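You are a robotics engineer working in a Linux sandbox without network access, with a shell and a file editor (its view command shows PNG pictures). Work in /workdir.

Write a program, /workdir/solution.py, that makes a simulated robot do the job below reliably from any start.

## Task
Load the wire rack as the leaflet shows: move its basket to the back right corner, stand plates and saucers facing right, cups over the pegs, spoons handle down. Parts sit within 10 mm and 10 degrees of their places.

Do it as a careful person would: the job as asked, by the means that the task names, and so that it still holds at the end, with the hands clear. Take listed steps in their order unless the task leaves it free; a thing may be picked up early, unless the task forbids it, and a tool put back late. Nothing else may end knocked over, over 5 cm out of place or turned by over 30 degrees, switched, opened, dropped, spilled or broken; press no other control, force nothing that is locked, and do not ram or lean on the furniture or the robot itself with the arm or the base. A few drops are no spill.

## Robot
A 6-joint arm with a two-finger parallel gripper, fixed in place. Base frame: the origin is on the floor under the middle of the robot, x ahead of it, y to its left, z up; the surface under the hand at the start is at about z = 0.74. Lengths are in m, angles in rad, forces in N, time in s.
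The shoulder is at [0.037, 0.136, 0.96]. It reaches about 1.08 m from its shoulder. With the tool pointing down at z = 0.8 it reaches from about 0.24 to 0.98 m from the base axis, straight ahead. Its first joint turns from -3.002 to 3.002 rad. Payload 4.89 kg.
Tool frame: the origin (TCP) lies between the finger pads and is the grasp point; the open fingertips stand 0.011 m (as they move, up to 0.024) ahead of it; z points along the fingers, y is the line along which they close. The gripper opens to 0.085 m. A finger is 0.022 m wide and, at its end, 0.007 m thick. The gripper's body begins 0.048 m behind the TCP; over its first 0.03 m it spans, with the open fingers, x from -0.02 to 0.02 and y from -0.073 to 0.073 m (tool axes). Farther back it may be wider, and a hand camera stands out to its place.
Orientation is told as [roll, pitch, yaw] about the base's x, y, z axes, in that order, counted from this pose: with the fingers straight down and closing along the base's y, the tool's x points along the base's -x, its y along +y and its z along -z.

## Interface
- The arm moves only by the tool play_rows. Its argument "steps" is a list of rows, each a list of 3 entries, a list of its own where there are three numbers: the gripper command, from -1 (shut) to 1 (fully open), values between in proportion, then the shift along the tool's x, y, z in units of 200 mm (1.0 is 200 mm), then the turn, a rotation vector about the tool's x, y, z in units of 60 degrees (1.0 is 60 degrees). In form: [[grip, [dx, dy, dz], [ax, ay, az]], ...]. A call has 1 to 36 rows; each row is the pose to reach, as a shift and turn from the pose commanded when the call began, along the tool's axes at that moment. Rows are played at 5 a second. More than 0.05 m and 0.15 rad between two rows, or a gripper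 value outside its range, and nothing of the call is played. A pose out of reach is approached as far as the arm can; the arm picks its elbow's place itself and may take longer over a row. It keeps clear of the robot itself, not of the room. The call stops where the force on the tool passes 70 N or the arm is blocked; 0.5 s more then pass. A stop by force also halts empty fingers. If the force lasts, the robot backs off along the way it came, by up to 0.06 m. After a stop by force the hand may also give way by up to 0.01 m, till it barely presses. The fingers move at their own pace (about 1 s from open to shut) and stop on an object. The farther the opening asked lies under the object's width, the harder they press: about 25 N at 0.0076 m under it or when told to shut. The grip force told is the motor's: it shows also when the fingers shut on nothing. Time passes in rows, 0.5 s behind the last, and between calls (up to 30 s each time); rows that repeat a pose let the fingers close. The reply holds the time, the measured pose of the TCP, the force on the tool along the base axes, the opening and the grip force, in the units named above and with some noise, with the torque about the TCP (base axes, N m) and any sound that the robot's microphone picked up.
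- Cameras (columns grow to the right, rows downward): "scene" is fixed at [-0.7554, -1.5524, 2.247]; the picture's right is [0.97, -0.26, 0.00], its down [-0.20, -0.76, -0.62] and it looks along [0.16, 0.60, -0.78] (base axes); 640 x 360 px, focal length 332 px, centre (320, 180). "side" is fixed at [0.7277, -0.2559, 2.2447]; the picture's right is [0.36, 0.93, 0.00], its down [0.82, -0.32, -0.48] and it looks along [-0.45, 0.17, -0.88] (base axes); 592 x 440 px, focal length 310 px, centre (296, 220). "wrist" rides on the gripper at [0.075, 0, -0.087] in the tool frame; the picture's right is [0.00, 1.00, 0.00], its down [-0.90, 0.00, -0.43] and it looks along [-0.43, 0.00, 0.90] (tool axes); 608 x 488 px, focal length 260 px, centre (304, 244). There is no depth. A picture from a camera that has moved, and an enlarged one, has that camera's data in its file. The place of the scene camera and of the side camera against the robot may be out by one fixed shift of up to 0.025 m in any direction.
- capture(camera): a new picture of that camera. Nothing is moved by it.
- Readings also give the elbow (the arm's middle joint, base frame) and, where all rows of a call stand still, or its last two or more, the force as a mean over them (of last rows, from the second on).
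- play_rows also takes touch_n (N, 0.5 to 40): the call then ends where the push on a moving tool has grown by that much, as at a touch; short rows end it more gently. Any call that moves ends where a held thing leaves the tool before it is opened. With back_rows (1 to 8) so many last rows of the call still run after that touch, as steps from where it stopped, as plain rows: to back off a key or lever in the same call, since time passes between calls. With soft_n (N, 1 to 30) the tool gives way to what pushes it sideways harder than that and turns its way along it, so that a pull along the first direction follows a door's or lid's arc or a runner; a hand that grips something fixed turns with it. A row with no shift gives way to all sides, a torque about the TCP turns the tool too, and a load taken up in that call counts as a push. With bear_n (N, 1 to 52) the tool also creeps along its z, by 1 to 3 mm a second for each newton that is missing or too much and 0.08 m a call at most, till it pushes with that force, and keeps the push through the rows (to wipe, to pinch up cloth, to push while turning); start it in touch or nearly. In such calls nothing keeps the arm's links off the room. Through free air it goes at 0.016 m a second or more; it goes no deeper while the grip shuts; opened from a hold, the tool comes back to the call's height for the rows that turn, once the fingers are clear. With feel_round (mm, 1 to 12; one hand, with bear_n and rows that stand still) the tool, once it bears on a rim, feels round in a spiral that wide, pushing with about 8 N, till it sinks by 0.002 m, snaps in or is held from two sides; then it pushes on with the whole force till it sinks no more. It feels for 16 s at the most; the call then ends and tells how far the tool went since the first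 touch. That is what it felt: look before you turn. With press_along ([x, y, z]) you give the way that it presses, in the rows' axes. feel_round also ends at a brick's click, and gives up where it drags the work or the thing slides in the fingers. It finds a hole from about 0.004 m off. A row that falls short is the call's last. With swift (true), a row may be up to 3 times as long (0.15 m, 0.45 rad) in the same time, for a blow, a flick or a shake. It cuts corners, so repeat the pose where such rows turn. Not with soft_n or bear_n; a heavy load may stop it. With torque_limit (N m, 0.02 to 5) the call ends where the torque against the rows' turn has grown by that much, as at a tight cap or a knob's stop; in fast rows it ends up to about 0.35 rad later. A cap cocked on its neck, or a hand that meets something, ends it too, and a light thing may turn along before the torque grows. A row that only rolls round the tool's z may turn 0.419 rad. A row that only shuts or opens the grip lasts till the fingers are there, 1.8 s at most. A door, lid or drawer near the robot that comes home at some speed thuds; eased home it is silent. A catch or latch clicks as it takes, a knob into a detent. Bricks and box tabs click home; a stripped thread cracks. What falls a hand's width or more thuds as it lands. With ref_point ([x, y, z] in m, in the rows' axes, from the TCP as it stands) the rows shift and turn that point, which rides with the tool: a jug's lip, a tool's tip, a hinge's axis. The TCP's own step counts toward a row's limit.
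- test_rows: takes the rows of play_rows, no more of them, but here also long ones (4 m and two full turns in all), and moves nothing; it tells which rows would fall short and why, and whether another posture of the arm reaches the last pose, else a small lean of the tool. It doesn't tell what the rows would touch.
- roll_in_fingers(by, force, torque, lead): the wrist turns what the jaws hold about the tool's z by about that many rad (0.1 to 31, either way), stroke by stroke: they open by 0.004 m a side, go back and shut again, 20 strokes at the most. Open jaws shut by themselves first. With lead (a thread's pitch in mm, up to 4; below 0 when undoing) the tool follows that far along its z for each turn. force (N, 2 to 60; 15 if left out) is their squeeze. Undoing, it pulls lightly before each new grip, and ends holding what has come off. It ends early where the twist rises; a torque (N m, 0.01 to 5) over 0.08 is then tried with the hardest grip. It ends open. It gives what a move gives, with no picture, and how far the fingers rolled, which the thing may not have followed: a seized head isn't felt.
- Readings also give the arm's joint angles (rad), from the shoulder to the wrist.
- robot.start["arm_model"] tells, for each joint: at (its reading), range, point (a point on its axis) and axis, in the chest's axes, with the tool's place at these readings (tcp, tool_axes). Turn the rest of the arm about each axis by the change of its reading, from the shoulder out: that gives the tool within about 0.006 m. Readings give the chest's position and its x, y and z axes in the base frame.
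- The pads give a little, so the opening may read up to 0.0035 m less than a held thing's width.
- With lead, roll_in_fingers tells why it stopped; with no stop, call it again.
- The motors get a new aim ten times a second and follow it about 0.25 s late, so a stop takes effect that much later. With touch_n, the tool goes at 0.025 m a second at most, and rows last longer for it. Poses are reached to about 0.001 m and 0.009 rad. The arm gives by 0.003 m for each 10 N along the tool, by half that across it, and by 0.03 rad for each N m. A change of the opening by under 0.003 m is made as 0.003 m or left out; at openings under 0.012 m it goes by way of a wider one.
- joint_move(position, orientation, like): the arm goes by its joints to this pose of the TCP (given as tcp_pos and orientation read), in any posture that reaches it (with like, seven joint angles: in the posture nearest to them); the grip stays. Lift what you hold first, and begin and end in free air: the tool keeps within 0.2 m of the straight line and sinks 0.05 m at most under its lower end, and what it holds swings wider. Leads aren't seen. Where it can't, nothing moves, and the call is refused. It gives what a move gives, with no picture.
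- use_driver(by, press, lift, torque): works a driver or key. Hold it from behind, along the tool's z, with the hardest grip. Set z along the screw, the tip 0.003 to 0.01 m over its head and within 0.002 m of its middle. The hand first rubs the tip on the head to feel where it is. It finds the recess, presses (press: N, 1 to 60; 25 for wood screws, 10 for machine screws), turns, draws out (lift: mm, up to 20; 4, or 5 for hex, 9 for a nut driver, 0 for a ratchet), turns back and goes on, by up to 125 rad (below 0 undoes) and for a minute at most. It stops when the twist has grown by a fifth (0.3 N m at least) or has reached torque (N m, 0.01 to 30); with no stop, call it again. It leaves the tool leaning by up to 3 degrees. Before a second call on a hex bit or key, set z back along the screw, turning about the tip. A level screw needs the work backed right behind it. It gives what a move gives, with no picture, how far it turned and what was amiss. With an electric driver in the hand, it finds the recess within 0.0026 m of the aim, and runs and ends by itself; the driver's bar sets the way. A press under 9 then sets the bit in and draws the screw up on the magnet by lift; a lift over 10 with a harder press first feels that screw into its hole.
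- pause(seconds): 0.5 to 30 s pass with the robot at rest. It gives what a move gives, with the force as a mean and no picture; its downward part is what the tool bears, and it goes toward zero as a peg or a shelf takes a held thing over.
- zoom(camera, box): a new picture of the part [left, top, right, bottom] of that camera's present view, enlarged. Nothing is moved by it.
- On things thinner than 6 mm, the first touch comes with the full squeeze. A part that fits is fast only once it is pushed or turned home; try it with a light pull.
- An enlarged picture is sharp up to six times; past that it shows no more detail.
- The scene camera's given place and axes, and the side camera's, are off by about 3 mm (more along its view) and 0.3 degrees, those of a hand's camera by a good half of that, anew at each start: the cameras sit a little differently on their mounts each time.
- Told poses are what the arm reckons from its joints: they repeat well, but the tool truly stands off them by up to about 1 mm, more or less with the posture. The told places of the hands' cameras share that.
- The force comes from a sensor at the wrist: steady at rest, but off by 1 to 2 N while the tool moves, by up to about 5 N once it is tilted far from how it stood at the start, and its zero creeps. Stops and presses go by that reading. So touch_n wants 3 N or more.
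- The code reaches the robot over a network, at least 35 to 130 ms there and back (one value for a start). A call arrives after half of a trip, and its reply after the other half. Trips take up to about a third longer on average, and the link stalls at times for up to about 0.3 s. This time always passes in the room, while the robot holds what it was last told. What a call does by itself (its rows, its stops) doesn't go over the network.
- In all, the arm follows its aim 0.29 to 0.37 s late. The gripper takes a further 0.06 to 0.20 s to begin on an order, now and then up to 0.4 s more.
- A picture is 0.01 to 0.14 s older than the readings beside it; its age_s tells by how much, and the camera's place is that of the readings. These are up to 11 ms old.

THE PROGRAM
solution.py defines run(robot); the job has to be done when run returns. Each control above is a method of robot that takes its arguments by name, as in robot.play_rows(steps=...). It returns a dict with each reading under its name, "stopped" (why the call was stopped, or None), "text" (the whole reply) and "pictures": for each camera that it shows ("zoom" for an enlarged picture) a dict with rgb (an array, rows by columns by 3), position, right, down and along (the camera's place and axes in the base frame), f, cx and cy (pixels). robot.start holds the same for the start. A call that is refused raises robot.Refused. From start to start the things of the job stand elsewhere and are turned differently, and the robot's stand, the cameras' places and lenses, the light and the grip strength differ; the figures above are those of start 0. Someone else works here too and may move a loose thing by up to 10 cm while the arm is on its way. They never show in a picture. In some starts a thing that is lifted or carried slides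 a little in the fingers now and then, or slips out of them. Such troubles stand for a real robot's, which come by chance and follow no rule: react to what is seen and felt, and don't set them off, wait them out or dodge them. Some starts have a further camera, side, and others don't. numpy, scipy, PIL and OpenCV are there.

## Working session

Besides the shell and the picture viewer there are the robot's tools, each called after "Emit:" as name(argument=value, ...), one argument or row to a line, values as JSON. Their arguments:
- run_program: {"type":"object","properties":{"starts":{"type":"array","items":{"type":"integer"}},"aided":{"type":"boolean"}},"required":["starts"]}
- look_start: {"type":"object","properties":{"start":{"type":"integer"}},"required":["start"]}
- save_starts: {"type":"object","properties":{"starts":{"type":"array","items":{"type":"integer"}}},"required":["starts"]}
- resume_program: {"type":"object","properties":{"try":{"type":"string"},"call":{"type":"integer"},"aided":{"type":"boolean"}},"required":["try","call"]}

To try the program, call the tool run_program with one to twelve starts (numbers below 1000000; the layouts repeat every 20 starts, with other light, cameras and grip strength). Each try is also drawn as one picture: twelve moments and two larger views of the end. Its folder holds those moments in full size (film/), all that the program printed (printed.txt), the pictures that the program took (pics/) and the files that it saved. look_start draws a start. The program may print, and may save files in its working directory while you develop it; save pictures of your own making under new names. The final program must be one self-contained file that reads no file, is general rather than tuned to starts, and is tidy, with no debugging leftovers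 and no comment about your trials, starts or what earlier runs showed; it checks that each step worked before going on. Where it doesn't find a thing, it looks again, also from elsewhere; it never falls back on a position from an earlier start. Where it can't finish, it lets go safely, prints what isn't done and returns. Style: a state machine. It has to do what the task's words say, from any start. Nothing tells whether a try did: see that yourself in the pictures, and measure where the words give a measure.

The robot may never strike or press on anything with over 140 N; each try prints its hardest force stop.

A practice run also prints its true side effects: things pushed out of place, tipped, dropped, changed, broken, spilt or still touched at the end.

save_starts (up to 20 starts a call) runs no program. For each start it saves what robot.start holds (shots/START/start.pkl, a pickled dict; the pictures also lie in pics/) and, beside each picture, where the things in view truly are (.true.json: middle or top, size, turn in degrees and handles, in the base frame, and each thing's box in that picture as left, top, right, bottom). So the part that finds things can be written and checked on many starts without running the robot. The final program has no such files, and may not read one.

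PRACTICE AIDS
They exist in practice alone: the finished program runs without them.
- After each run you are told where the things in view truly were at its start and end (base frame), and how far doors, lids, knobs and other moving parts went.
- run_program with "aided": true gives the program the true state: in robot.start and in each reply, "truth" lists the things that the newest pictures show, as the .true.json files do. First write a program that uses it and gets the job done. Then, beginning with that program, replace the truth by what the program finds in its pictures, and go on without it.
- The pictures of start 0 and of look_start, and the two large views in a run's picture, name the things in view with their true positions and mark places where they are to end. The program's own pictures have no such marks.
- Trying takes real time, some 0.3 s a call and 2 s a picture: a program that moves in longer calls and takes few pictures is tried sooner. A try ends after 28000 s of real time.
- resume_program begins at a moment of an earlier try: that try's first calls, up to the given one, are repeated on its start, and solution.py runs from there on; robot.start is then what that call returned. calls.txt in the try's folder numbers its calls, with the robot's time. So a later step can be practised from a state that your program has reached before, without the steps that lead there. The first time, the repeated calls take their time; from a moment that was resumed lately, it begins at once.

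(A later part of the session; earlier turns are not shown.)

```bash
cd /workdir; cat dev/parts/30_rack.py dev/parts/40_parts.py dev/parts/50_arm.py
```

```text
# ---------------------------------------------------------------- the rack

WIRE_PITCH = 18.0
FLOOR, MID_RAIL, RIM = 18.3, 53.0, 88.0
TINE_ROWS, TINE_BAR, TINE_TOP, TINE_LEAN = (-24.0, -92.0), 32.5, 104.0, 0.09
TINES = 148.4 - 31.0 * np.arange(7)
FLOOR_WIRES = [[(-125, y, FLOOR), (125, y, FLOOR)] for y in span(162, WIRE_PITCH)]
FRAME_WIRES = (
    [[(x, -165, 15), (x, 165, 15)] for x in (-128, -45, 45, 128)]
    + [[(x, -175, z), (x, 175, z)] for x in (-140, 140) for z in (MID_RAIL, RIM)]
    + [[(-135, y, z), (135, y, z)] for y in (-180, 180) for z in (MID_RAIL, RIM)]
    + [[(x, -50, TINE_BAR), (x, 155, TINE_BAR)] for x in TINE_ROWS]
    + [[(x, y, TINE_BAR), (x, y + TINE_LEAN * (TINE_TOP - TINE_BAR), TINE_TOP)]
       for x in TINE_ROWS for y in TINES])
FLOOR_MARKS = Marks.straight('light', FLOOR_WIRES, 20, width=3.6, least=0.2)
FRAME_MARKS = Marks.straight('light', FRAME_WIRES, 16, width=4.0, least=0.2)
RACK_HANDLE = [Patch('teal', grid([-143], span(45, 10), [RIM]), 0.4),
               Patch('teal', grid([-143], [-66, -58, 58, 66], [RIM]), -0.4)]
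RACK_HULL = np.concatenate([stroke(a, b, 4)[0] + EZ * 2 for a, b in FRAME_WIRES]
                           + [stroke(a, b, 8)[0] for a, b in FLOOR_WIRES]
                           + [grid(span(130, 6), [-187, 187], [4, 14, 24])])


def rack_outline(eye):
    return [FLOOR_MARKS, FRAME_MARKS]


def rack_looks(eye):
    return [FLOOR_MARKS, FRAME_MARKS, FRAME_MARKS, *RACK_HANDLE]


def search_rack(view, board_z):
    """Rough pose of the rack: from the even pitch of its floor wires, then from all its wires."""
    cell, count = 3.0, 384
    middle = view.camera.p[:2] - view.tool.x[:2] * 150
    axis = (np.arange(count) - count / 2) * cell
    ground = grid(middle[0] + axis, middle[1] + axis, [board_z + FLOOR])
    flat = view.sample('light', view.project(ground)[0]).reshape(count, count)
    flat = np.clip(flat - cv2.GaussianBlur(flat, (0, 0), 3), -0.15, 0.15) * view.sees(ground).reshape(count, count)
    best = (0, 0, 0)
    for yaw in range(0, 180, 2):
        phase = (ground @ turn(EZ * yaw)[:, 1]).reshape(count, count) * 2 * np.pi / WIRE_PITCH
        waves = [cv2.blur(flat * wave(phase), (40, 40)) for wave in (np.cos, np.sin)]
        power = cv2.blur(np.hypot(*waves), (60, 60))
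        best = max(best, (power.max(), yaw, power.argmax()))
    spot = ground[best[2]] - EZ * FLOOR
    pose = level(spot, heading(spot) + wrap(best[1] - heading(spot), 180))
    pose = fit([view], lambda eye: [FLOOR_MARKS], pose, (0, 10, 5, 0, 0, 3), (9, 6, 4, 2))[0]
    return fit([view], rack_outline, recount_wires([view], pose, 6), (10, 10, 5, 0, 0, 3))


def recount_wires(views, rack, most):
    """Slide a pose that fits the floor wires along them, and across them by whole wires, to fit the rest."""
    shifts = grid(span(15 * most, 2), span(most, 1) * WIRE_PITCH, [0]) @ rack.R.T
    return search(views, rack_looks, [rack], shifts, 2)[0][1]


def calibrate(views, rack):
    """Fit the rack and the camera's true seat on the hand together, from differing views."""
    def apply(values):
        for view in views:
            view.camera = view.told.nudged(values[:6])
        return rack @ level(values[6:9], values[9])

    def residuals(values):
        pose = apply(values)
        return np.concatenate([misfit(view, pose, m) for view, m in found])

    values = np.zeros(10)
    for stage, reach in enumerate((8, 7, 6, 4, 3, 4, 3, 2, 1.5)):
        if stage == 5:
            values[6:9] = rack.inv @ recount_wires(views, apply(values), 3).p
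        pose = apply(values)
        found = [(view, marks.match(view, pose, reach)) for view in views for marks in (FLOOR_MARKS, FRAME_MARKS)]
        values = solve(residuals, values, np.array([4, 4, 4, 0.4, 0.4, 0.4, 100, 100, 20, 5]), reach / 4)
    return apply(values), values[:6]
# ---------------------------------------------------------------- the parts

def toward(eye):
    """Rotation about z that points the x axis at the eye."""
    return turn(EZ * heading(eye))


def circle_marks(channel, points, side=1, **kind):
    """Marks on a circle round the z axis, with the channel high outside (side 1) or inside (-1)."""
    return Marks(channel, points, np.cross(EZ, points), side * points * [1, 1, 0], **kind)


class Basket:
    """The origin is in the middle of the lid, y runs along the row of holes."""
    name, width, sure = 'basket', (9, 15), 0.45
    height, holes = 81.0, (66.0, 28.0, -28.0, -66.0)
    grasp = Pose((0, 0, 33), DOWN)
    standing, held = (8, 8, 1, 0, 0, 6), (4, 2, 8, 2, 8, 3)

    def __init__(self):
        def sides(x, y, inset):
            corners = [(-x, -y), (-x, y), (x, y), (x, -y), (-x, -y)]
            return [np.array([(*a, 0), (*b, 0)]) + np.outer([1, -1], unit(np.append(np.subtract(b, a), 0))) * inset
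                    for a, b in zip(corners, corners[1:])]

        self.marks = [
            Marks.straight('light', [side + EY * y for y in self.holes for side in sides(HOLE, HOLE, 2)], 3.4),
            Marks.straight('light', sides(26.2, 85, 3), 12, signed=False)]
        self.patches = [Patch('white', grid([-18, 18], [-75, -47, -20, 20, 47, 75], [0])),
                        Patch('white', grid([-3, 3], self.holes, [0]), -1),
                        Patch('teal', grid(span(18, 9), [0], [41]))]
        self.hull = np.concatenate([grid(span(26, 4), span(85, 5), [0]),
                                    grid([-26, 26], span(85, 5), range(-80, 0, 8)),
                                    grid(span(26, 4), [-85, 85], range(-80, 0, 8)),
                                    grid(span(26, 4), [-6, 6], [33, 43]),
                                    grid([-26, -17, 17, 26], [-6, 6], range(3, 33, 5))])

    def outline(self, eye):
        return self.marks

    def looks(self, eye):
        return self.patches

    def error(self, pose, goal):
        return (np.linalg.norm(pose.p - goal.p),
                max(abs(wrap(heading((goal.inv @ pose).x), 180)), angle_between(pose.z, goal.z)))


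class Dish:
    """The origin is in the middle, z points out of the face and y is up when it stands."""
    width, sure = (2.5, 6.5), 0.3
    standing, held = (5, 5, 5, 8, 5, 0), (5, 8, 2, 5, 3, 0)

    def __init__(self, name, radius, wall, ring, ring_channel, rim_channel, slot_offset):
        self.name, self.radius, self.wall, self.slot_offset = name, radius, np.radians(wall), slot_offset
        self.ring_channel, self.rim_channel = ring_channel, rim_channel
        self.ring, self.rim = arc(ring, 5.6, count=60), arc(radius - 1.3, 5.8, count=60)
        self.grasp = Pose((0, radius, 6.5), turn(EX * (wall - 90)) @ DOWN) @ Pose((0, 0, -1))
        self.hull = np.concatenate([arc(radius * share, z, count=100)
                                    for share, z in ((1, 7), (1, 4), (0.88, 1), (0.76, -3), (0.64, -7.5))])

    def ring_marks(self, eye, ring):
        face = EZ * np.cos(self.wall) - unit(ring * [1, 1, 0]) * np.sin(self.wall)
        return circle_marks(self.ring_channel, ring[(unit(eye - ring) * face).sum(1) > 0.2], width=1.8)

    def outline(self, eye):
        along = np.cross(EZ, self.rim)
        out = unit(np.cross(along, eye - self.rim))
        out *= np.sign((out * self.rim * [1, 1, 0]).sum(1))[:, None]
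        return [self.ring_marks(eye, self.ring),
                Marks(self.rim_channel, self.rim + 1.7 * out, along, signed=False, least=0.1)]

    def looks(self, eye):
        return [circle_marks(self.ring_channel, self.ring[1:30:2], width=1.8)]

    def error(self, pose, goal):
        return np.linalg.norm(pose.p - goal.p), angle_between(pose.z, goal.z)


def on_edge(p, lean):
    """A dish that faces along -y, its top leaning toward +y."""
    return Pose(p, turn(EX * (90 - lean)))


def top_up(pose):
    """The same dish with its y axis pointing as far up as it can."""
    across = unit(np.cross(EZ, pose.z))
    return Pose(pose.p, np.column_stack([across, np.cross(pose.z, across), pose.z]))


class Cup:
    """The origin is in the middle of the mouth, z points to the base."""
    name, width, sure = 'cup', (44, 57), 0.45
    height, grasp = 60.0, Pose((0, 0, 44), DOWN)
    standing, seated, held = (8, 8, 2, 0, 0, 0), (8, 8, 5, 8, 8, 0), (4, 1.5, 8, 0.7, 5, 0)
    hull = np.concatenate([arc(r, z) for r, z in ((28, 0), (27.5, 15), (26.5, 30), (25, 42), (23.5, 52),
                                                  (20, 60), (13, 60), (6, 60))])

    def outline(self, eye):
        R = toward(eye)
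        return [circle_marks('plain', arc(19.0, 60, -110, 110, 28) @ R.T, side=-1, least=0.1),
                circle_marks('plain', arc(19.0, 60, 110, 250, 12) @ R.T, signed=False, least=0.08),
                circle_marks('red', arc(28.2, 1, -70, 70, 12) @ R.T, side=-1, least=0.2)]

    def looks(self, eye):
        base = arc(14, 60, count=8)
        return [Patch('red', arc(25, 15, count=12)), Patch('white', base, 0.7), Patch('red', base, -0.7)]

    def error(self, pose, goal):
        return np.linalg.norm(pose @ (0, 0, 30) - goal @ (0, 0, 30)), angle_between(pose.z, goal.z)


class Spoon:
    """The origin is halfway along the spoon, x points to the bowl and z out of its hollow."""
    name, width, sure, sure_upright = 'spoon', (4.5, 9.5), 0.55, 0.62
    tip, bowl = np.array([-66.5, 0, 0]), np.array([45.4, 0, 0.8])
    bowl_grasp = Pose((62.5, 0, -2.4), np.column_stack([EY, -EZ, -EX]))
    standing, upright, leaning = (6, 6, 0, 0, 0, 5), (2, 6, 6, 25, 8, 8), (2, 6, 6, 25, 0.3, 0.3)

    def __init__(self):
        def sides(along):
            half = np.interp(along, [-62, -44, -28, -12, 0, 14, 24], [5.2, 4.9, 4.3, 3.4, 2.9, 2.6, 3.1])
            return np.concatenate([np.column_stack([along, side * half, 0 * along]) for side in (1, -1)])

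        self.stem = sides(np.array([-62, -54, -46, -38, -30, -22, -14, -6, 2, 8, 12, 16, 20, 23.0]))
        neck = sides(np.arange(-14, 24, 2.0))
        self.neck = [Contour('light', neck, np.tile(EX, (len(neck), 1)), signed=False),
                     Patch('busy', np.concatenate([neck * [1, 0.5, 1], neck[::2] * EX]), -1)]
        self.joint = grid(np.arange(27.6, 32, 0.4), span(2, 0.4), [0.8])
        self.end = arc(5, 0, 120, 240, 5) - EX * 61.5
        circle, size = arc(1, 0, -160, 160, 36), np.array([21.1, 13.9, 0])
        self.shell = np.concatenate([self.bowl + circle * size * share - EZ * 6.8 * (1 - share ** 2.2)
                                     for share in np.linspace(1, 0.1, 10)])
        self.rim_along = np.cross(EZ, circle) * size
        self.inside = Patch('busy', np.concatenate([self.bowl + circle * [18.5, 11.5, 0],
                                                    self.bowl + circle[::2] * [15, 8, 0]]), -1.5)
        self.hull = np.concatenate([self.stem, self.end, self.shell[:36], self.shell[144:180]])
        self.bowl_patches = [Patch('plain', arc(7, count=6)), Patch('plain', arc(25, count=12), -1.2)]
        self.patches = [Marks.straight('light', [[(-64, 0, 0), (20, 0, 0)]], 8, width=8, least=0.3),
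                        Patch('white', grid([32, 46, 60], [0], [0]), 0.5)]

    def edges(self, eye, stem, kind, least):
        """The sides of the stem, and of the bowl its rim or its bulge, whichever stands out farther."""
        out = np.cross(self.rim_along, eye - self.bowl) * np.sign(eye[2] - self.bowl[2])
        return [kind('light', self.shell[np.argmax(self.shell @ out.T, 0)], self.rim_along, signed=False, least=least),
                kind('light', stem, np.tile(EX, (len(stem), 1)), signed=False, least=least)]

    def outline(self, eye):
        return self.edges(eye, self.stem, Marks, 0.15) + [
            Marks('light', self.end, np.cross(EZ, self.end + EX * 61.5), signed=False)]

    def top_outline(self, eye):
        """What shows above the basket's lid."""
        return self.edges(eye, self.stem[self.stem[:, 0] > 10], Contour, 0.04)

    def top_looks(self, eye):
        return self.top_outline(eye) + [self.inside]

    def looks(self, eye):
        return self.patches

    def joint_step(self, view, pose):
        """How sharply the stem ends in the bowl: it does so on the hollow side only."""
        profile = view.sample('light', view.project(pose @ self.joint)[0]).reshape(-1, 11).mean(1)
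        return abs(np.diff(profile, 2)).max()

    def error(self, pose, goal):
        return np.linalg.norm(pose @ (0, 0, -1.2) - goal.p), np.linalg.norm(turn_of(goal.R.T @ pose.R))


BASKET, CUP, SPOON = Basket(), Cup(), Spoon()
PLATE, SAUCER = Dish('plate', 75, 21, 69.5, 'blue', 'light', -5.5), Dish('saucer', 65, 25, 59.3, 'pale', 'yellow', -4.0)
SEAT = 20.0  # height at which things stand on the rack's floor
BASKET_FLOOR = 77.7  # below the lid
AT_LID = SPOON.tip + EX * BASKET_FLOOR  # the point of a standing spoon that is level with the lid
IN_HOLE = Pose(R=np.column_stack([EZ, -EY, EX])) @ Pose(-AT_LID)  # bowl up, hollow to the back
# ---------------------------------------------------------------- the arm

SHOULDER = np.array([60.0, 0.0, 960.0])  # on the first joint's axis
SIDE_OFFSET, WRIST_LINK, HAND_LENGTH = 134.0, 100.0, 242.0
MOST_STRETCH = 800.0
WRIST_RANGE = 168.0
TOUCH = 3.5  # N


class Trouble(Exception):
    """A step did not go as planned."""


def arm_heading(p):
    """The first joint's angle with the hand over this point."""
    p = p - SHOULDER
    return heading(p) - np.degrees(np.arcsin(min(SIDE_OFFSET / np.hypot(p[0], p[1]), 1)))


def within_reach(tool):
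    """The pose, drawn toward the base if the arm would have to stretch too far for it."""
    wrist = tool.p - tool.z * HAND_LENGTH
    plane = turn(EZ * arm_heading(wrist))
    link = unit(np.cross(tool.z, plane[:, 1]))
    out, _, up = (wrist - link * np.sign(link @ plane[:, 0]) * WRIST_LINK - SHOULDER) @ plane
    return tool - plane[:, 0] * max(out - np.sqrt(max(MOST_STRETCH ** 2 - up ** 2, 0)), 0)


def lean_and_yaw(tool):
    """Split a tool pose into a lean and a yaw, the yaw counted within the wrist's range."""
    lean = swing(-EZ, tool.z)
    middle = arm_heading(tool.p)
    return turn_of(lean), middle + wrap(heading(-(lean.T @ tool.x)) - middle)


def wrist_allows(tool):
    return abs(lean_and_yaw(tool)[1] - arm_heading(tool.p)) < WRIST_RANGE


class Arm:
    """Moves the tool through poses and takes pictures with the hand's camera."""

    def __init__(self, robot):
        self.robot, self.opening, self.mount = robot, 85.0, np.zeros(6)
        self.read(robot.start)
        self.whole = self.view_of(robot.start['pictures']['wrist'])
        self.seat = self.tool.inv @ self.whole.told

    def read(self, reply):
        self.tool = Pose(np.array(reply['tcp_pos']) * 1000,
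                         Rotation.from_euler('xyz', reply['orientation']).as_matrix() @ DOWN)
        self.gap = reply['finger_gap'] * 1000
        self.force = np.array(reply.get('mean force', reply['ft_force']))

    def path(self, waypoints, step, turn_step):
        poses, start = [], self.tool
        for end in waypoints:
            (lean0, yaw0), (lean1, yaw1) = lean_and_yaw(start), lean_and_yaw(end)
            turning = np.linalg.norm(lean1 - lean0) + abs(yaw1 - yaw0)
            count = max(1, int(np.ceil(max(np.linalg.norm(end.p - start.p) / step, turning / turn_step))))
            for t in np.arange(1, count + 1) / count:
                poses.append(Pose(start.p + t * (end.p - start.p), turn(lean0 + t * (lean1 - lean0))
                                  @ turn(EZ * (yaw0 + t * (yaw1 - yaw0))) @ DOWN))
            start = end
        return poses or [start]

    def rows(self, poses, origin):
        grip = float(np.clip(self.opening / 85 * 2 - 1, -1, 1))
        steps = [origin.inv @ pose for pose in poses]
        return [[grip, list(step.p / 200), list(turn_of(step.R) / 60)] for step in steps]

    def move(self, *waypoints, gap=None, step=40, turn_step=7.5, rest=1, touch=None):
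        """Go through the waypoints; with `touch` (N), stop at a touch and return True then."""
        self.opening = self.opening if gap is None else gap
        poses, origin = self.path(waypoints, step, turn_step), self.tool
        poses += poses[-1:] * rest
        guard = {'touch_n': touch} if touch else {}
        for first in range(0, len(poses), 36):
            part = poses[first:first + 36]
            reply = self.robot.play_rows(steps=self.rows(part, origin), **guard)
            self.read(reply)
            origin, why = part[-1], reply['stopped']
            if why and 'left the tool' in why:
                self.move(rest=3)
                raise Trouble('it slipped out of the fingers')
            if why and touch and 'force' in why:
                return True
            if why or np.linalg.norm(self.tool.p - origin.p) > 12:
                raise Trouble(why or 'a pose is out of reach')
        return False

    def weigh(self):
        """The force on the tool at rest."""
        self.read(self.robot.pause(seconds=0.5))
        return self.force

    def feel(self, goal, step, free):
        """Go toward the goal till something holds the tool back; return whether something did.

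        `free` is the force on the tool in free air. A touch counts if its push lasts at rest, or
        if it comes again at the same spot.
        """
        last = None
        for _ in range(10):
            if not self.move(goal, step=step, touch=TOUCH):
                return False
            again = last is not None and np.linalg.norm(self.tool.p - last) < 1
            if np.linalg.norm(self.weigh() - free) > 2 or again:
                return True
            last = self.tool.p
        raise Trouble('the hand keeps brushing something')

    def view_of(self, picture):
        return View(picture, self.tool, self.gap, self.mount)

    def picture(self, target=None, width=None):
        """A picture from here: whole, or enlarged to show `width` mm round the target."""
        if width is None:
            return self.view_of(self.robot.capture(camera='wrist')['pictures']['wrist'])
        local = (self.tool @ self.seat).inv @ target
        scale, size = self.whole.f / max(local[2], 30), self.whole.size
        half = size / 2 * np.clip(width * scale / size[1], 1 / 6, 0.9)
        middle = np.clip(self.whole.centre + local[:2] * scale, half, size - half)
        box = [int(value) for value in (*(middle - half), *(middle + half))]
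        return self.view_of(self.robot.zoom(camera='wrist', box=box)['pictures']['zoom'])

    def aimed(self, eye, target, yaw):
        """The tool's pose with the camera at `eye`, leaning just enough to see the target."""
        upright = turn(EZ * yaw) @ DOWN
        sight = unit(target - eye)
        local = sight @ upright
        wanted = np.array([np.clip(local[0] / local[2], -0.25, 0.05), np.clip(local[1] / local[2], -0.45, 0.45), 1])
        R = swing(upright @ wanted, sight) @ upright
        return Pose(eye - R @ self.seat.p, R)
```

```bash
cd /workdir; cat dev/parts/55_bench.py dev/parts/70_machine.py
```

```text
# ---------------------------------------------------------------- what is known of the bench

TABLE_Z = 740.0
BOARD = 22.0  # thickness of the board under the rack
SAFE = 188.0  # height that clears all that stands in or beside the rack


class Place:
    """Where the leaflet wants one part, in the rack's frame, and what is known to be there."""

    def __init__(self, label, skill, where, holder=None):
        self.label, self.skill, self.where = label, skill, where
        self.holder = holder  # the place of the part that this one stands in
        self.left = None  # the pose in which a part was let go here
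        self.thing = None  # the pose in which it was last seen here
        self.good, self.checked, self.tries = False, False, 0


class Load:
    """The part in the hand: its pose in the tool's frame, where the tool took it, and the way out."""

    def __init__(self, part, pose, source, way):
        self.part, self.pose, self.source, self.way = part, pose, source, way
        self.as_gripped, self.troubles = pose, 0


class Bench:
    """The arm, the rack and the things round it."""

    def __init__(self, robot):
        self.arm = Arm(robot)
        self.rack, self.places, self.loose, self.load = None, [], {}, None

    @property
    def yaw(self):
        return heading(self.rack.x)

    def obstacles(self, but=None):
        """Points on all that is known to stand about, except the thing at the pose `but`."""
        things = [(place.skill.part, place.thing) for place in self.places if place.thing]
        things += [(part, pose) for part, poses in self.loose.items() for pose in poses]
        return np.concatenate([self.rack @ RACK_HULL] + [
            pose @ part.hull for part, pose in things if but is None or distance(pose, but) > 15])

    def roomiest(self, tools, gap, but=None, enough=8):
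        """The first of the tool poses with enough room round the hand, else the one with the most."""
        points, best, most = self.obstacles(but), None, 0.5
        for tool in filter(wrist_allows, tools):
            room = min(clearance(tool + EZ * lift, gap, points) for lift in (0, 20))
            if room >= enough:
                return tool
            if room > most:
                best, most = tool, room
        if best is None:
            raise Trouble('there is no room for the hand')
        return best

    def raised(self, tool):
        """The pose lifted till the hand and its load are over everything."""
        points = hand_corners(self.arm.gap)
        if self.load:
            points = np.concatenate([points, self.load.pose @ self.load.part.hull])
        return within_reach(tool + EZ * max(self.rack.p[2] + SAFE - (tool @ points)[:, 2].min(), 0))

    def travel(self, tool, gap=None):
        """Go up, over and down to a pose."""
        start, end = self.raised(self.arm.tool), self.raised(tool)
        if angle_between(start.z, end.z) > 30:
            start, end = start + EZ * 20, end + EZ * 20
        if self.load:
            self.arm.move(start, end, tool, step=25, turn_step=6)
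            return
        if distance(start, self.arm.tool) > 1:
            self.arm.move(start, rest=0)
        self.arm.move(end, tool, gap=gap)

    def look(self, eye, target, width=None, yaw=0):
        """A picture from `eye` of `target`, both in the rack's frame."""
        eye, target = self.rack @ eye, self.rack @ target
        self.travel(within_reach(self.arm.aimed(eye, target, self.yaw + yaw)))
        return self.arm.picture(target, width)

    def survey(self):
        """Find the rack, and learn from it how the camera sits on the hand."""
        arm, bearing = self.arm, heading(self.arm.tool.p)
        arm.move(arm.tool + EZ * max(TABLE_Z + 400 - arm.tool.p[2], 0), rest=0)
        for angle, reach in ((bearing / 2, 430), (bearing, 480), (0, 520), (-30, 430), (35, 400)):
            way = level((0, 0, TABLE_Z), angle)
            arm.move(arm.aimed(way @ (reach, 0, 590), way @ (reach + 250, 0, 0), angle), gap=85)
            self.rack, agreement = search_rack(arm.picture(), TABLE_Z + BOARD)
            if agreement < 0.28 or not 400 < np.hypot(*self.rack.p[:2]) < 900:
                continue
            views = [self.look(eye, (0, eye[1] * -0.2, 20), yaw=yaw) for eye, yaw in (
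                ((0, 70, 330), -90), ((-50, 230, 340), 0), ((-60, 0, 350), 0),
                ((-50, -230, 330), 0), ((0, -70, 330), 90))]
            self.rack, arm.mount = calibrate(views, self.rack)
            if fit(views, lambda eye: [FRAME_MARKS], self.rack, (1, 1, 0, 0, 0, 1))[1] > 0.2:
                return
        self.rack = None
        raise Trouble('it is not to be seen')

    def follow_rack(self):
        """Take up a small shift of the rack."""
        pose, agreement = fit([self.arm.picture()], rack_outline, self.rack, (2, 2, 0, 0, 0, 0.5), (5, 3, 2, 1.5))
        if agreement > 0.15:
            self.rack = pose
# ---------------------------------------------------------------- the state machine

MOST_TRIES = 8  # for one place
EMPTY = 1.5  # opening of fingers that hold nothing


def leaflet(bench):
    """The places in the leaflet's order; the outer spoons go first, which leaves room for the hand."""
    plate, saucer = DishSkill(bench, PLATE), DishSkill(bench, SAUCER)
    cup, spoon = CupSkill(bench, CUP), SpoonSkill(bench, SPOON)
    basket = Place('basket', BasketSkill(bench, BASKET), Pose((104, -85, SEAT + BASKET.height)))
    return (
        [basket]
        + [Place(f'plate {k + 1}', plate, on_edge((-58, TINES[k] - 3.5, 98), 13)) for k in range(3)]
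        + [Place(f'saucer {k + 1}', saucer, on_edge((-58, TINES[k + 3] - 6, 87), 13)) for k in range(3)]
        + [Place(f'cup {k + 1}', cup, Pose((x, y, SEAT)))
           for k, (x, y) in enumerate([(85, 126), (85, 36), (5, -126), (-85, -126)])]
        + [Place(f'spoon {k + 1}', spoon, basket.where @ Pose(EY * BASKET.holes[k]) @ IN_HOLE, basket)
           for k in (0, 3, 1, 2)])


class Loader:
    """Each state is a method that does its step and returns the next state, or None at the end."""

    def __init__(self, robot):
        self.bench = Bench(robot)
        self.arm, self.refused = self.bench.arm, robot.Refused
        self.places = self.bench.places = leaflet(self.bench)
        self.place = self.target = None

    def run(self):
        after_trouble = {self.survey: self.report, self.let_go: self.choose,
                         self.check: self.choose, self.finish: self.report}
        state = self.survey
        while state:
            try:
                state = state()
            except (Trouble, self.refused) as trouble:
                print(f'{self.place.label if self.place else "rack"}: {trouble}')
                state = after_trouble.get(state, self.recover)

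    def survey(self):
        self.bench.survey()
        return self.choose

    def choose(self):
        """Take the first place that is not in order; when there is none, look them all over."""
        for self.place in self.places:
            if not self.place.good and self.place.tries < MOST_TRIES:
                self.place.tries += 1
                return self.check_holder if self.place.holder else self.find
        for self.place in self.places:
            if self.place.thing and not self.place.checked:
                return self.check
        return self.finish

    def check_holder(self):
        holder = self.place.holder
        self.examine(holder)
        if not holder.thing:
            self.place.tries += 2
            raise Trouble(f'the {holder.label} is not there to take it')
        return self.find if holder.good or holder.tries >= MOST_TRIES else self.choose

    def find(self):
        """The thing to pick: the one that sits badly in the place, or else a loose one."""
        skill, self.target = self.place.skill, self.place.thing
        if self.target:
            return self.pick
        placed = [place.thing for place in self.places if place.thing]
        for attempt in range(3):
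            found = [pose for pose in skill.find(attempt) if all(distance(pose, other) > 15 for other in placed)]
            self.bench.loose[skill.part] = found
            if found:
                self.target = found.pop(0)
                return self.pick
        self.place.tries += 3
        raise Trouble('none is to be seen')

    def pick(self):
        for place in self.places:
            place.checked = False
        self.place.skill.pick(self.target)
        self.place.thing = self.place.left = None
        return self.lift

    def lift(self):
        self.place.skill.lift()
        return self.put

    def put(self):
        self.place.skill.put(self.place)
        return self.check

    def check(self):
        self.place.checked = True
        if self.place.left:
            self.examine(self.place)
        return self.choose

    def examine(self, place):
        """Measure the thing in the place; look from elsewhere before it counts as missing or as moved."""
        skill, settled = place.skill, place.good
        strict = not settled and place.tries <= MOST_TRIES / 2
        found, good = [], False
        for attempt in range(2):
            found = skill.examine(place, attempt) or found
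            good = bool(found) and skill.sits_well(found[0], place, strict)
            if good or found and not settled:
                break
        place.thing, place.good = found[0] if found else None, good

    def recover(self):
        """What is still held gets one more try, and is then put back."""
        load = self.bench.load
        if load and self.arm.gap > EMPTY:
            load.troubles += 1
            if load.troubles == 1 and distance(self.arm.tool, load.source) > 20:
                return self.put
            if load.troubles <= 2:
                return self.put_back
        return self.let_go

    def put_back(self):
        self.place.skill.put_back()
        return self.let_go

    def let_go(self):
        if self.bench.load:
            self.place.skill.release(self.place, max(self.place.skill.gap, min(self.arm.gap + 12, 85)))
        self.arm.move(self.bench.raised(self.arm.tool), step=15)
        return self.check

    def finish(self):
        self.arm.move(self.bench.raised(self.arm.tool + EZ * 80))
        return self.report

    def report(self):
        undone = [place.label for place in self.places if not place.good]
        print('Not done: ' + ', '.join(undone) if undone else 'The rack is loaded.')


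def run(robot):
    Loader(robot).run()
```

```bash
cd /workdir; cat dev/parts/60_skills.py
```

```text
# ---------------------------------------------------------------- finding and handling the parts

LIMIT = (8.0, 8.0)  # shift and turn that still leave a margin to what the task allows


class Skill:
    """How one kind of part is found, picked, put in its place and checked there."""
    gap = 0.0  # opening of the fingers round the part
    hover = 40.0  # distance from the grasp at the last look
    tolerance = (5.0, 6.0)  # shift and turn beyond which a part just placed is set again
    slides = grid(span(6, 1.5), span(1.5, 1.5), np.arange(-3, 20, 1.5))  # looked for in the hand

    def __init__(self, bench, part):
        self.bench, self.arm, self.part = bench, bench.arm, part

    def goal(self, place):
        return self.bench.rack @ place.where

    def aim(self, place):
        return self.goal(place)

    def sits_well(self, pose, place, strict):
        wanted, most = (self.aim(place), self.tolerance) if strict else (self.goal(place), LIMIT)
        return np.all(np.less(self.part.error(pose, wanted), most))

    def scan(self, views, poses, reach, step, count, apart):
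        """Search round poses that are given in the rack's frame."""
        rack = self.bench.rack
        shifts = grid(span(reach[0], step), span(reach[1], step), [0]) @ rack.R.T
        return search(views, self.part.looks, [rack @ pose for pose in poses], shifts, step, count, apart)

    def confirmed(self, views, found, least, slack=None):
        """Those of the found poses that score well and whose outline fits, made exact, best first."""
        fits = [fit(views, self.part.outline, pose, slack or self.part.standing, (6, 4, 2.5, 1.5))
                for score, pose in found if score > least]
        poses = []
        for pose, agreement in sorted(fits, key=lambda item: -item[1]):
            if agreement > self.part.sure and all(distance(pose, other) > 18 for other in poses):
                poses.append(pose)
        return poses

    def sight(self, pose):
        """A close picture of the thing."""
        return self.arm.picture(pose @ self.part.hull.mean(0), np.ptp(self.part.hull, axis=0).max() + 30)

    def seen(self, pose):
        """The thing's pose in a new picture from here."""
        pose, agreement = fit([self.sight(pose)], self.part.outline, pose, self.part.standing, (6, 4, 2.5, 1.5))
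        if agreement < self.part.sure:
            raise Trouble('it is no longer where it was seen')
        return pose

    def pick(self, pose):
        """Hover over the thing till it is seen where it is expected, then grip it."""
        arm = self.arm
        for look in range(4):
            tool = self.grasp(pose)
            over = tool - tool.z * self.hover
            if not look or angle_between(tool.x, arm.tool.x) > 20:
                self.bench.travel(over - tool.z * 30, self.gap)
            arm.move(over, step=15, rest=3)
            before, pose = pose, self.seen(pose)
            if distance(pose, before) < 3:
                self.reach(pose @ before.inv @ tool)
                return self.close(pose, self.way_out(pose))
        raise Trouble('it does not keep still')

    def reach(self, tool):
        """Put the open fingers round the thing."""
        arm = self.arm
        arm.move(tool - tool.z * self.hover, step=10)
        if arm.feel(tool, 5, arm.weigh()) and distance(arm.tool, tool) > 3:
            raise Trouble('the fingers met something on their way down')

    def close(self, pose, way):
        self.arm.move(gap=0, rest=2)
        self.bench.load = Load(self.part, self.arm.tool.inv @ pose, self.arm.tool, way)
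        self.check_grip()

    def check_grip(self):
        if not self.part.width[0] < self.arm.gap < self.part.width[1]:
            raise Trouble('the fingers do not hold it as they should')

    def lift(self):
        self.arm.move(self.arm.tool + self.bench.load.way, step=12, rest=0)
        self.check_grip()

    def in_hand(self):
        """Look how the thing sits in the fingers, and where the rack is; return the thing's pose."""
        self.check_grip()
        tool, load = self.arm.tool, self.bench.load
        views = [self.sight(tool @ load.pose)]
        found = search(views, self.part.outline, [tool @ load.as_gripped], self.slides @ tool.R.T, 1.5, 3, 4)
        pose, agreement = best_fit(views, self.part.outline, found, self.part.held, (4, 3, 2, 1.5))
        if agreement > self.part.sure:
            load.pose = tool.inv @ pose
        self.bench.follow_rack()
        return tool @ load.pose

    def seat(self, tool, up, doubt=7):
        """Lower the held thing along a line till it rests, within `doubt` of this pose of the tool."""
        arm = self.arm
        free = arm.weigh()
        if not (arm.feel(tool + up * doubt, 5, free) or arm.feel(tool - up * (doubt + 2), 1.5, free)):
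            raise Trouble('nothing took the thing up where it should rest')
        if (arm.tool.p - tool.p) @ up > doubt + 7:
            raise Trouble('the thing met something on its way down')
        arm.move(arm.tool + up * 0.25 * max((arm.force - free) @ up - 1, 0))

    def put_back(self):
        """Lower the held thing where it was taken."""
        arm, load = self.arm, self.bench.load
        if distance(arm.tool, load.source) > np.linalg.norm(load.way) + 20:
            self.bench.travel(load.source + load.way)
        arm.feel(load.source, 3, arm.weigh())

    def release(self, place, gap):
        """Open the fingers, and note the thing if it is left at its place."""
        pose, self.bench.load = self.arm.tool @ self.bench.load.pose, None
        if np.hypot(*(pose.p - self.goal(place).p)[:2]) < 50:
            place.left = pose
        self.arm.move(gap=gap, rest=2)


class BasketSkill(Skill):
    gap, tolerance = 35.0, (2.0, 1.5)

    def aim(self, place):
        """A little toward the front, since the spoons in it will lean toward the back."""
        return self.goal(place) - self.bench.rack.x * 3.5

    def find(self, attempt):
        eye = [(-60, 0, 380), (-60, 150, 420), (-60, -200, 420)][attempt]
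        views, found = [self.bench.look(eye, (0, eye[1], 0))], []
        for foot in (SEAT, 0)[:attempt + 1]:
            poses = [level((0, eye[1], foot + BASKET.height), yaw) for yaw in range(-90, 90, 6)]
            found += self.scan(views, poses, (160, 220), 4, 4, 6)
        return self.confirmed(views, found, 1.5)[:1]

    def grasp(self, pose):
        tools = [pose @ level((0, 0, 0), yaw) @ BASKET.grasp for yaw in (0, 180)]
        return self.bench.roomiest(sorted(tools, key=lambda tool: tool.x @ self.bench.rack.x), self.gap, but=pose)

    def way_out(self, pose):
        return EZ * 90

    def put(self, place):
        arm, bench = self.arm, self.bench
        bench.travel(bench.raised(self.goal(place) @ BASKET.grasp))
        self.in_hand()
        tools = [self.aim(place) @ level((0, 0, 0), yaw) @ bench.load.pose.inv for yaw in (0, 180)]
        tool = max(tools, key=lambda tool: tool.x @ arm.tool.x)
        arm.move(tool + EZ * 160, tool + EZ * 90, step=20)
        self.seat(tool, EZ)
        self.release(place, self.gap)

    def examine(self, place, attempt):
        target = place.where.p
        views = [self.bench.look(target + [(-40, 0, 200), (-90, -30, 200)][attempt], target, 190)]
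        self.bench.follow_rack()
        poses = [place.where @ level((0, 0, 0), yaw) for yaw in span(16, 4)]
        return self.confirmed(views, self.scan(views, poses, (30, 40), 2, 2, 4), 1.3)


class DishSkill(Skill):
    gap, hover, tolerance = 24.0, 45.0, (6.0, 6.5)
    slides = np.array([(0, 0, 7.0)])  # how far a dish slid along the fingers hardly shows, but is felt

    def find(self, attempt):
        y, middle = [(170, 320), (230, 320), (-90, 50)][attempt]
        views = [self.bench.look((x, y, 300), (-30, middle - 10, 110), 250) for x in (-130, 0)]
        foot = 7.5 if middle > 180 else 23
        poses = [on_edge((-30, middle, self.part.radius + foot), lean) for lean in range(-12 if attempt else 9, 24, 7)]
        found = self.confirmed(views, self.scan(views, poses, (100, 130), 2.5, 3, 20), 0.55)
        return sorted(found, key=lambda pose: pose.p @ self.bench.rack.y)

    def grasp(self, pose):
        return top_up(pose) @ self.part.grasp

    def way_out(self, pose):
        return unit(top_up(pose).y + 0.6 * EZ) * 100

    def put(self, place):
        """Slide the dish down between two pairs of tines, then lean it on the pair behind it."""
        arm, bench = self.arm, self.bench
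        entry = on_edge(place.where.p + (0, self.part.slot_offset, 1), 7)
        up = bench.rack.R @ unit(EZ + EY * TINE_LEAN)
        bench.travel(self.grasp(bench.rack @ entry) + up * 175)
        now = top_up(self.in_hand())
        entry = bench.rack @ entry
        tool = entry @ now.inv @ arm.tool
        arm.move(tool + up * 175)
        self.seat(tool, up, doubt=14)
        foot = entry @ (0, 10 - self.part.radius, 0)
        arm.move(arm.tool.turned_about(foot, turn(bench.rack.x * -4.5)) + EZ, turn_step=1.5)
        self.release(place, 22)
        arm.move(arm.tool - arm.tool.z * 45, step=15, rest=0)

    def examine(self, place, attempt):
        target = place.where.p + EZ * 25
        views = [self.bench.look(target + (x, [-120, -70][attempt], 185), target, 170) for x in (-70, 50)]
        poses = [on_edge(place.where.p + EY * (lean - 13) * 0.6, lean) for lean in range(-17, 20, 5)]
        found = self.confirmed(views, self.scan(views, poses, (10, 10), 2, 3, 5), 0.5)
        return [pose for pose in found if abs((self.goal(place).inv @ pose.p)[2] - 4) < 18]


class CupSkill(Skill):
    gap, hover = 70.0, 48.0

    def find(self, attempt):
        y, height, feet = [(-310, 350, [0]), (-360, 440, [0, -BOARD]), (-40, 440, [SEAT, 0])][attempt]
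        views, found = [self.bench.look((x, y + aside, height), (50, y, 0)) for x, aside in ((20, 40), (-30, -40))], []
        for foot in feet:
            found += self.scan(views, [Pose((20, y - 30, foot))], (240, 200), 3, 6, 45)
        return sorted(self.confirmed(views, found, 1.1),
                      key=lambda pose: pose.p @ (self.bench.rack.x - 2 * self.bench.rack.y))

    def tools(self, pose):
        cup = Pose(pose.p, swing(EZ, pose.z))
        return [cup @ level((0, 0, 0), self.bench.yaw + yaw) @ CUP.grasp for yaw in sorted(range(-180, 180, 15), key=abs)]

    def grasp(self, pose):
        return self.bench.roomiest(self.tools(pose), 63, but=pose, enough=12)

    def reach(self, tool):
        room = clearance(tool, 63, self.bench.obstacles(but=tool @ CUP.grasp.inv))
        self.arm.opening = min(self.gap, 63 + room)
        super().reach(tool)

    def close(self, pose, way):
        now, tool = self.seen(pose), self.arm.tool
        if distance(now, pose) > 5:
            raise Trouble('it has moved between the fingers')
        super().close(Pose(now.p - tool.y * ((now.p - tool.p) @ tool.y), tool.R @ DOWN), way)

    def way_out(self, pose):
        return EZ * 60

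    def put(self, place):
        arm, bench = self.arm, self.bench
        bench.travel(bench.roomiest(self.tools(self.goal(place)), 62, enough=15) + EZ * 120)
        now = self.in_hand()
        tool = arm.tool.turned_about(now.p, swing(now.z, EZ)) + (self.goal(place).p - now.p)
        arm.move(tool + EZ * 85, step=12)
        self.seat(tool, EZ)
        self.release(place, 62)
        arm.move(arm.tool + EZ * 50, step=15, rest=0)

    def examine(self, place, attempt):
        target = place.where @ (0, 0, 45)
        views = [self.bench.look(target + (x, y, 240), target, 110) for x, y in
                 [((0, -60), (-50, 10)), ((20, 40), (-60, -60))][attempt]]
        return self.confirmed(views, self.scan(views, [place.where], (35, 35), 2, 1, 45), 0.95, CUP.seated)


class SpoonSkill(Skill):
    """A lying spoon is taken by its neck and let into its hole from the front, where it comes to
    face the front. It is then taken by its bowl, turned round and set on its handle."""
    gap, hover, tolerance = 18.0, 35.0, (7.8, 7.2)

    def sits_well(self, pose, place, strict):
        """One that leans on no wall of its hole may yet fall over."""
        leaning = abs((pose @ SPOON.bowl - self.in_hole(place).p) @ self.bench.rack.x) > HOLE - 1.5
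        return super().sits_well(pose, place, strict) and (leaning or not strict)

    def find(self, attempt):
        rack = self.bench.rack
        eye, width = [((-120, -315, 290), 240), ((-160, -345, 320), 330), ((-10, -330, 380), 420)][attempt]
        views = [self.bench.look(eye, (eye[0] + 35, eye[1], 0), width)]
        shifts = grid(span(220, 4), span(150, 4), [0]) @ rack.R.T
        bowls = search(views, lambda eye: SPOON.bowl_patches, [rack @ Pose((0, -345, 14))], shifts, 4, 160, 3)
        poses = [level((0, 0, 0), yaw) @ Pose(-SPOON.bowl) for yaw in range(0, 360, 3)]
        found = search(views, SPOON.looks, poses, np.array([pose.p for _, pose in bowls]), 3, 6, 25)
        return sorted(self.confirmed(views, found, 0.8), key=lambda pose: -pose.p @ rack.y)

    def grasp(self, pose):
        neck = pose @ Pose((8, 0, 0))
        tools = [neck @ Pose(R=turn(EX * roll) @ turn(EY * 35) @ DOWN) @ Pose((0, 0, -20))
                 for roll in (0, 6, -6, 12, -12, 18, -18)]
        return self.bench.roomiest(tools, self.gap, but=pose, enough=5)

    def way_out(self, pose):
        return EZ * 40

    def in_hole(self, place):
        """The spoon's pose when it stands upright in the middle of the hole, as the basket is now."""
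        basket = place.holder.thing
        basket = level(basket.p, self.bench.yaw + wrap(heading(basket.x) - self.bench.yaw, 180))
        return basket @ place.holder.where.inv @ place.where

    def pick(self, pose):
        """The fingers close on a standing spoon so that they tip it, about its foot, off its hole's wall."""
        if pose.x[2] < 0.7:
            return super().pick(pose)
        bench, foot, neck = self.bench, pose @ SPOON.tip, pose @ AT_LID
        hole = self.in_hole(next(place for place in bench.places if place.thing is pose)).p

        def tipped(face):
            up = unit(neck + face * ((hole - neck) @ face) - foot)
            side = unit(np.cross(face, up))
            return Pose(foot, np.column_stack([up, side, np.cross(up, side)])) @ Pose(-SPOON.tip)

        faces = [turn(EZ * yaw) @ bench.rack.x for yaw in sorted(range(0, 360, 10), key=lambda yaw: abs(wrap(yaw, 180)))]
        faces.sort(key=lambda face: max(angle_between(face, pose.z), 35))
        tool = bench.roomiest([tipped(face) @ SPOON.bowl_grasp @ level((aside, 0, 0), flip)
                               for face in faces if angle_between(face, pose.z) < 75
                               for flip in (0, 180) for aside in (0, 2.5, -2.5, 5, -5, 7, -7)], 44, enough=3)
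        bench.travel(tool - tool.z * self.hover, 44)
        self.reach(tool)
        pose = tipped(unit(tool.y * [1, 1, 0]) * np.sign(tool.y @ pose.z))
        self.close(pose, (hole - pose @ (-20, 0, 0)) * [1, 1, 0] + EZ * 30)

    def put(self, place):
        if self.bench.load.pose.x[2] < -0.9:
            self.stand(place)
        else:
            self.insert(place)

    def insert(self, place):
        """Let the spoon down along itself, turned and tilted so that the hand clears what stands about."""
        arm, bench, held = self.arm, self.bench, self.bench.load.pose
        hole = self.in_hole(place) @ Pose(AT_LID)
        outward = np.sign((hole.p - place.holder.thing.p) @ hole.y)
        tools = []
        for lift, tilt, yaw in grid([4, 8], [0, 8, 12], [0, 8, -8, 16, -16, 24, -24, 32, 40]):
            spoon = hole @ level((0, 0, 0), tilt * outward) @ Pose(R=turn(EX * (180 + yaw)))
            lowest = (spoon @ held.inv @ hand_corners(12.5)[:8])[:, 2].min()
            tools.append(spoon @ held.inv + spoon.x * (hole.p[2] + lift - lowest))
        tool = bench.roomiest(tools, 12.5, enough=3.5)
        up = (tool @ held).x
        bench.travel(tool + up * 85)
        self.check_grip()
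        free = arm.weigh()
        for offset in np.array([(0, 0, 0), (0, 0, 6), (0, 0, -6), (0, 4, 0), (0, -4, 0)]) @ hole.R.T:
            arm.move(tool + offset + up * 72, step=10)
            if not arm.feel(tool + offset + up * 42, 2.5, free):
                break
            arm.move(arm.tool + up * 12, step=10)
        else:
            raise Trouble('the spoon does not find its hole')
        if arm.feel(tool + offset, 5, free) and arm.tool.p[2] > tool.p[2] + 15:
            raise Trouble('the spoon does not go down into its hole')
        self.release(place, 12.5)
        arm.move(arm.tool + unit(-tool.z * [1, 1, 0]) * 14, step=5, rest=0)

    def stand(self, place):
        """Turn the lifted spoon in its hole and set it down, leaning on the back of the hole,
        or on its front if the basket stands too far back for that."""
        arm, held, goal = self.arm, self.bench.load.pose, self.in_hole(place)
        now = arm.tool @ held
        upright = arm.tool.turned_about(now.p, swing(now.x, EZ)) + (goal.p + EZ * 30 - now.p)
        twist = lean_and_yaw(goal @ held.inv)[1] - lean_and_yaw(upright)[1]
        arm.move(upright, step=8, turn_step=3)
        arm.move(*(upright.turned_about(goal.p, turn(EZ * twist * share)) for share in (0.25, 0.5, 0.75, 1)))
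        self.check_grip()
        way = goal.z if (goal.p - self.goal(place).p) @ goal.z < 1.8 else -goal.z
        leaning = goal.turned_about(goal @ SPOON.tip, turn(np.cross(EZ, way) * 3.6)) + way * 1.2
        self.seat(leaning @ held.inv, EZ)
        self.release(place, 32)
        arm.move(arm.tool + EZ * 35, step=10, rest=0)

    def examine(self, place, attempt):
        bench, goal = self.bench, self.in_hole(place)
        target = bench.rack.inv @ (goal @ (40, 0, 0))
        views = [bench.look(target + offset, target, 85) for offset in
                 [((-150, -90, 160), (-170, 0, 165), (-130, 80, 175)),
                  ((-190, -50, 160), (-110, -110, 170), (-110, 20, 180))][attempt]]
        facing, poses = 180 * ((place.thing or place.left).z @ goal.z < 0), []
        for back, aside, twist in grid(span(12, 6), span(12, 6), span(80, 20)):
            R = turn((0, -back, aside)) @ turn(EX * (facing + twist))
            foot = SPOON.tip - R[:, 0] * BASKET_FLOOR * [0, 1, 1]
            poses.append(goal @ Pose(foot, R) @ Pose(-SPOON.tip))
        shifts = grid([0], span(7.5, 1.5), span(7.5, 1.5)) @ goal.R.T
        fits = [fit(views, SPOON.top_outline, pose, SPOON.upright, (2.5, 2, 1.5))
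                for _, pose in search(views, SPOON.top_looks, poses, shifts, 1.5, 4, 3)]
        pose = choose(views, SPOON.top_looks, [pose for pose, _ in fits])
        pose, agreement = fit(views, SPOON.top_outline, self.by_neck(views, pose, place), SPOON.leaning, (2, 1.5))
        return [self.by_joint(views, pose)] if agreement > SPOON.sure_upright else []

    def by_neck(self, views, pose, place):
        """The bowl shows where the spoon is; its lean shows better in the neck, down into the hole."""
        place.holder.thing = fit(views, BASKET.outline, place.holder.thing, (3, 3, 0.5, 0, 0, 1), (4, 3, 2, 1.5))[0]
        hole = self.in_hole(place) @ IN_HOLE.inv
        for view in views:
            view.window = hole
        poses = [pose @ Pose(SPOON.bowl, turn(angles)) @ Pose(-SPOON.bowl)
                 for angles in grid([0], span(8, 0.8), span(14, 0.7))]
        through = [pose for pose in poses if np.all(abs(hole.inv @ (pose @ AT_LID))[:2] < (HOLE - 0.5, HOLE - 2))]
        return choose(views, lambda eye: SPOON.neck, through or [pose])

    def by_joint(self, views, pose):
        """The outline fits either face; turn the pose round if the stem's joint clearly shows the other."""
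        hollow = [(pose.inv @ view.camera.p)[2] > 0 for view in views]
        step = np.mean([SPOON.joint_step(view, pose) for view in views])
        if all(hollow) and step < 0.065 or not any(hollow) and step > 0.085:
            return pose.nudged((0, 0, 1.6, 180, 0, 0))
        return pose
```

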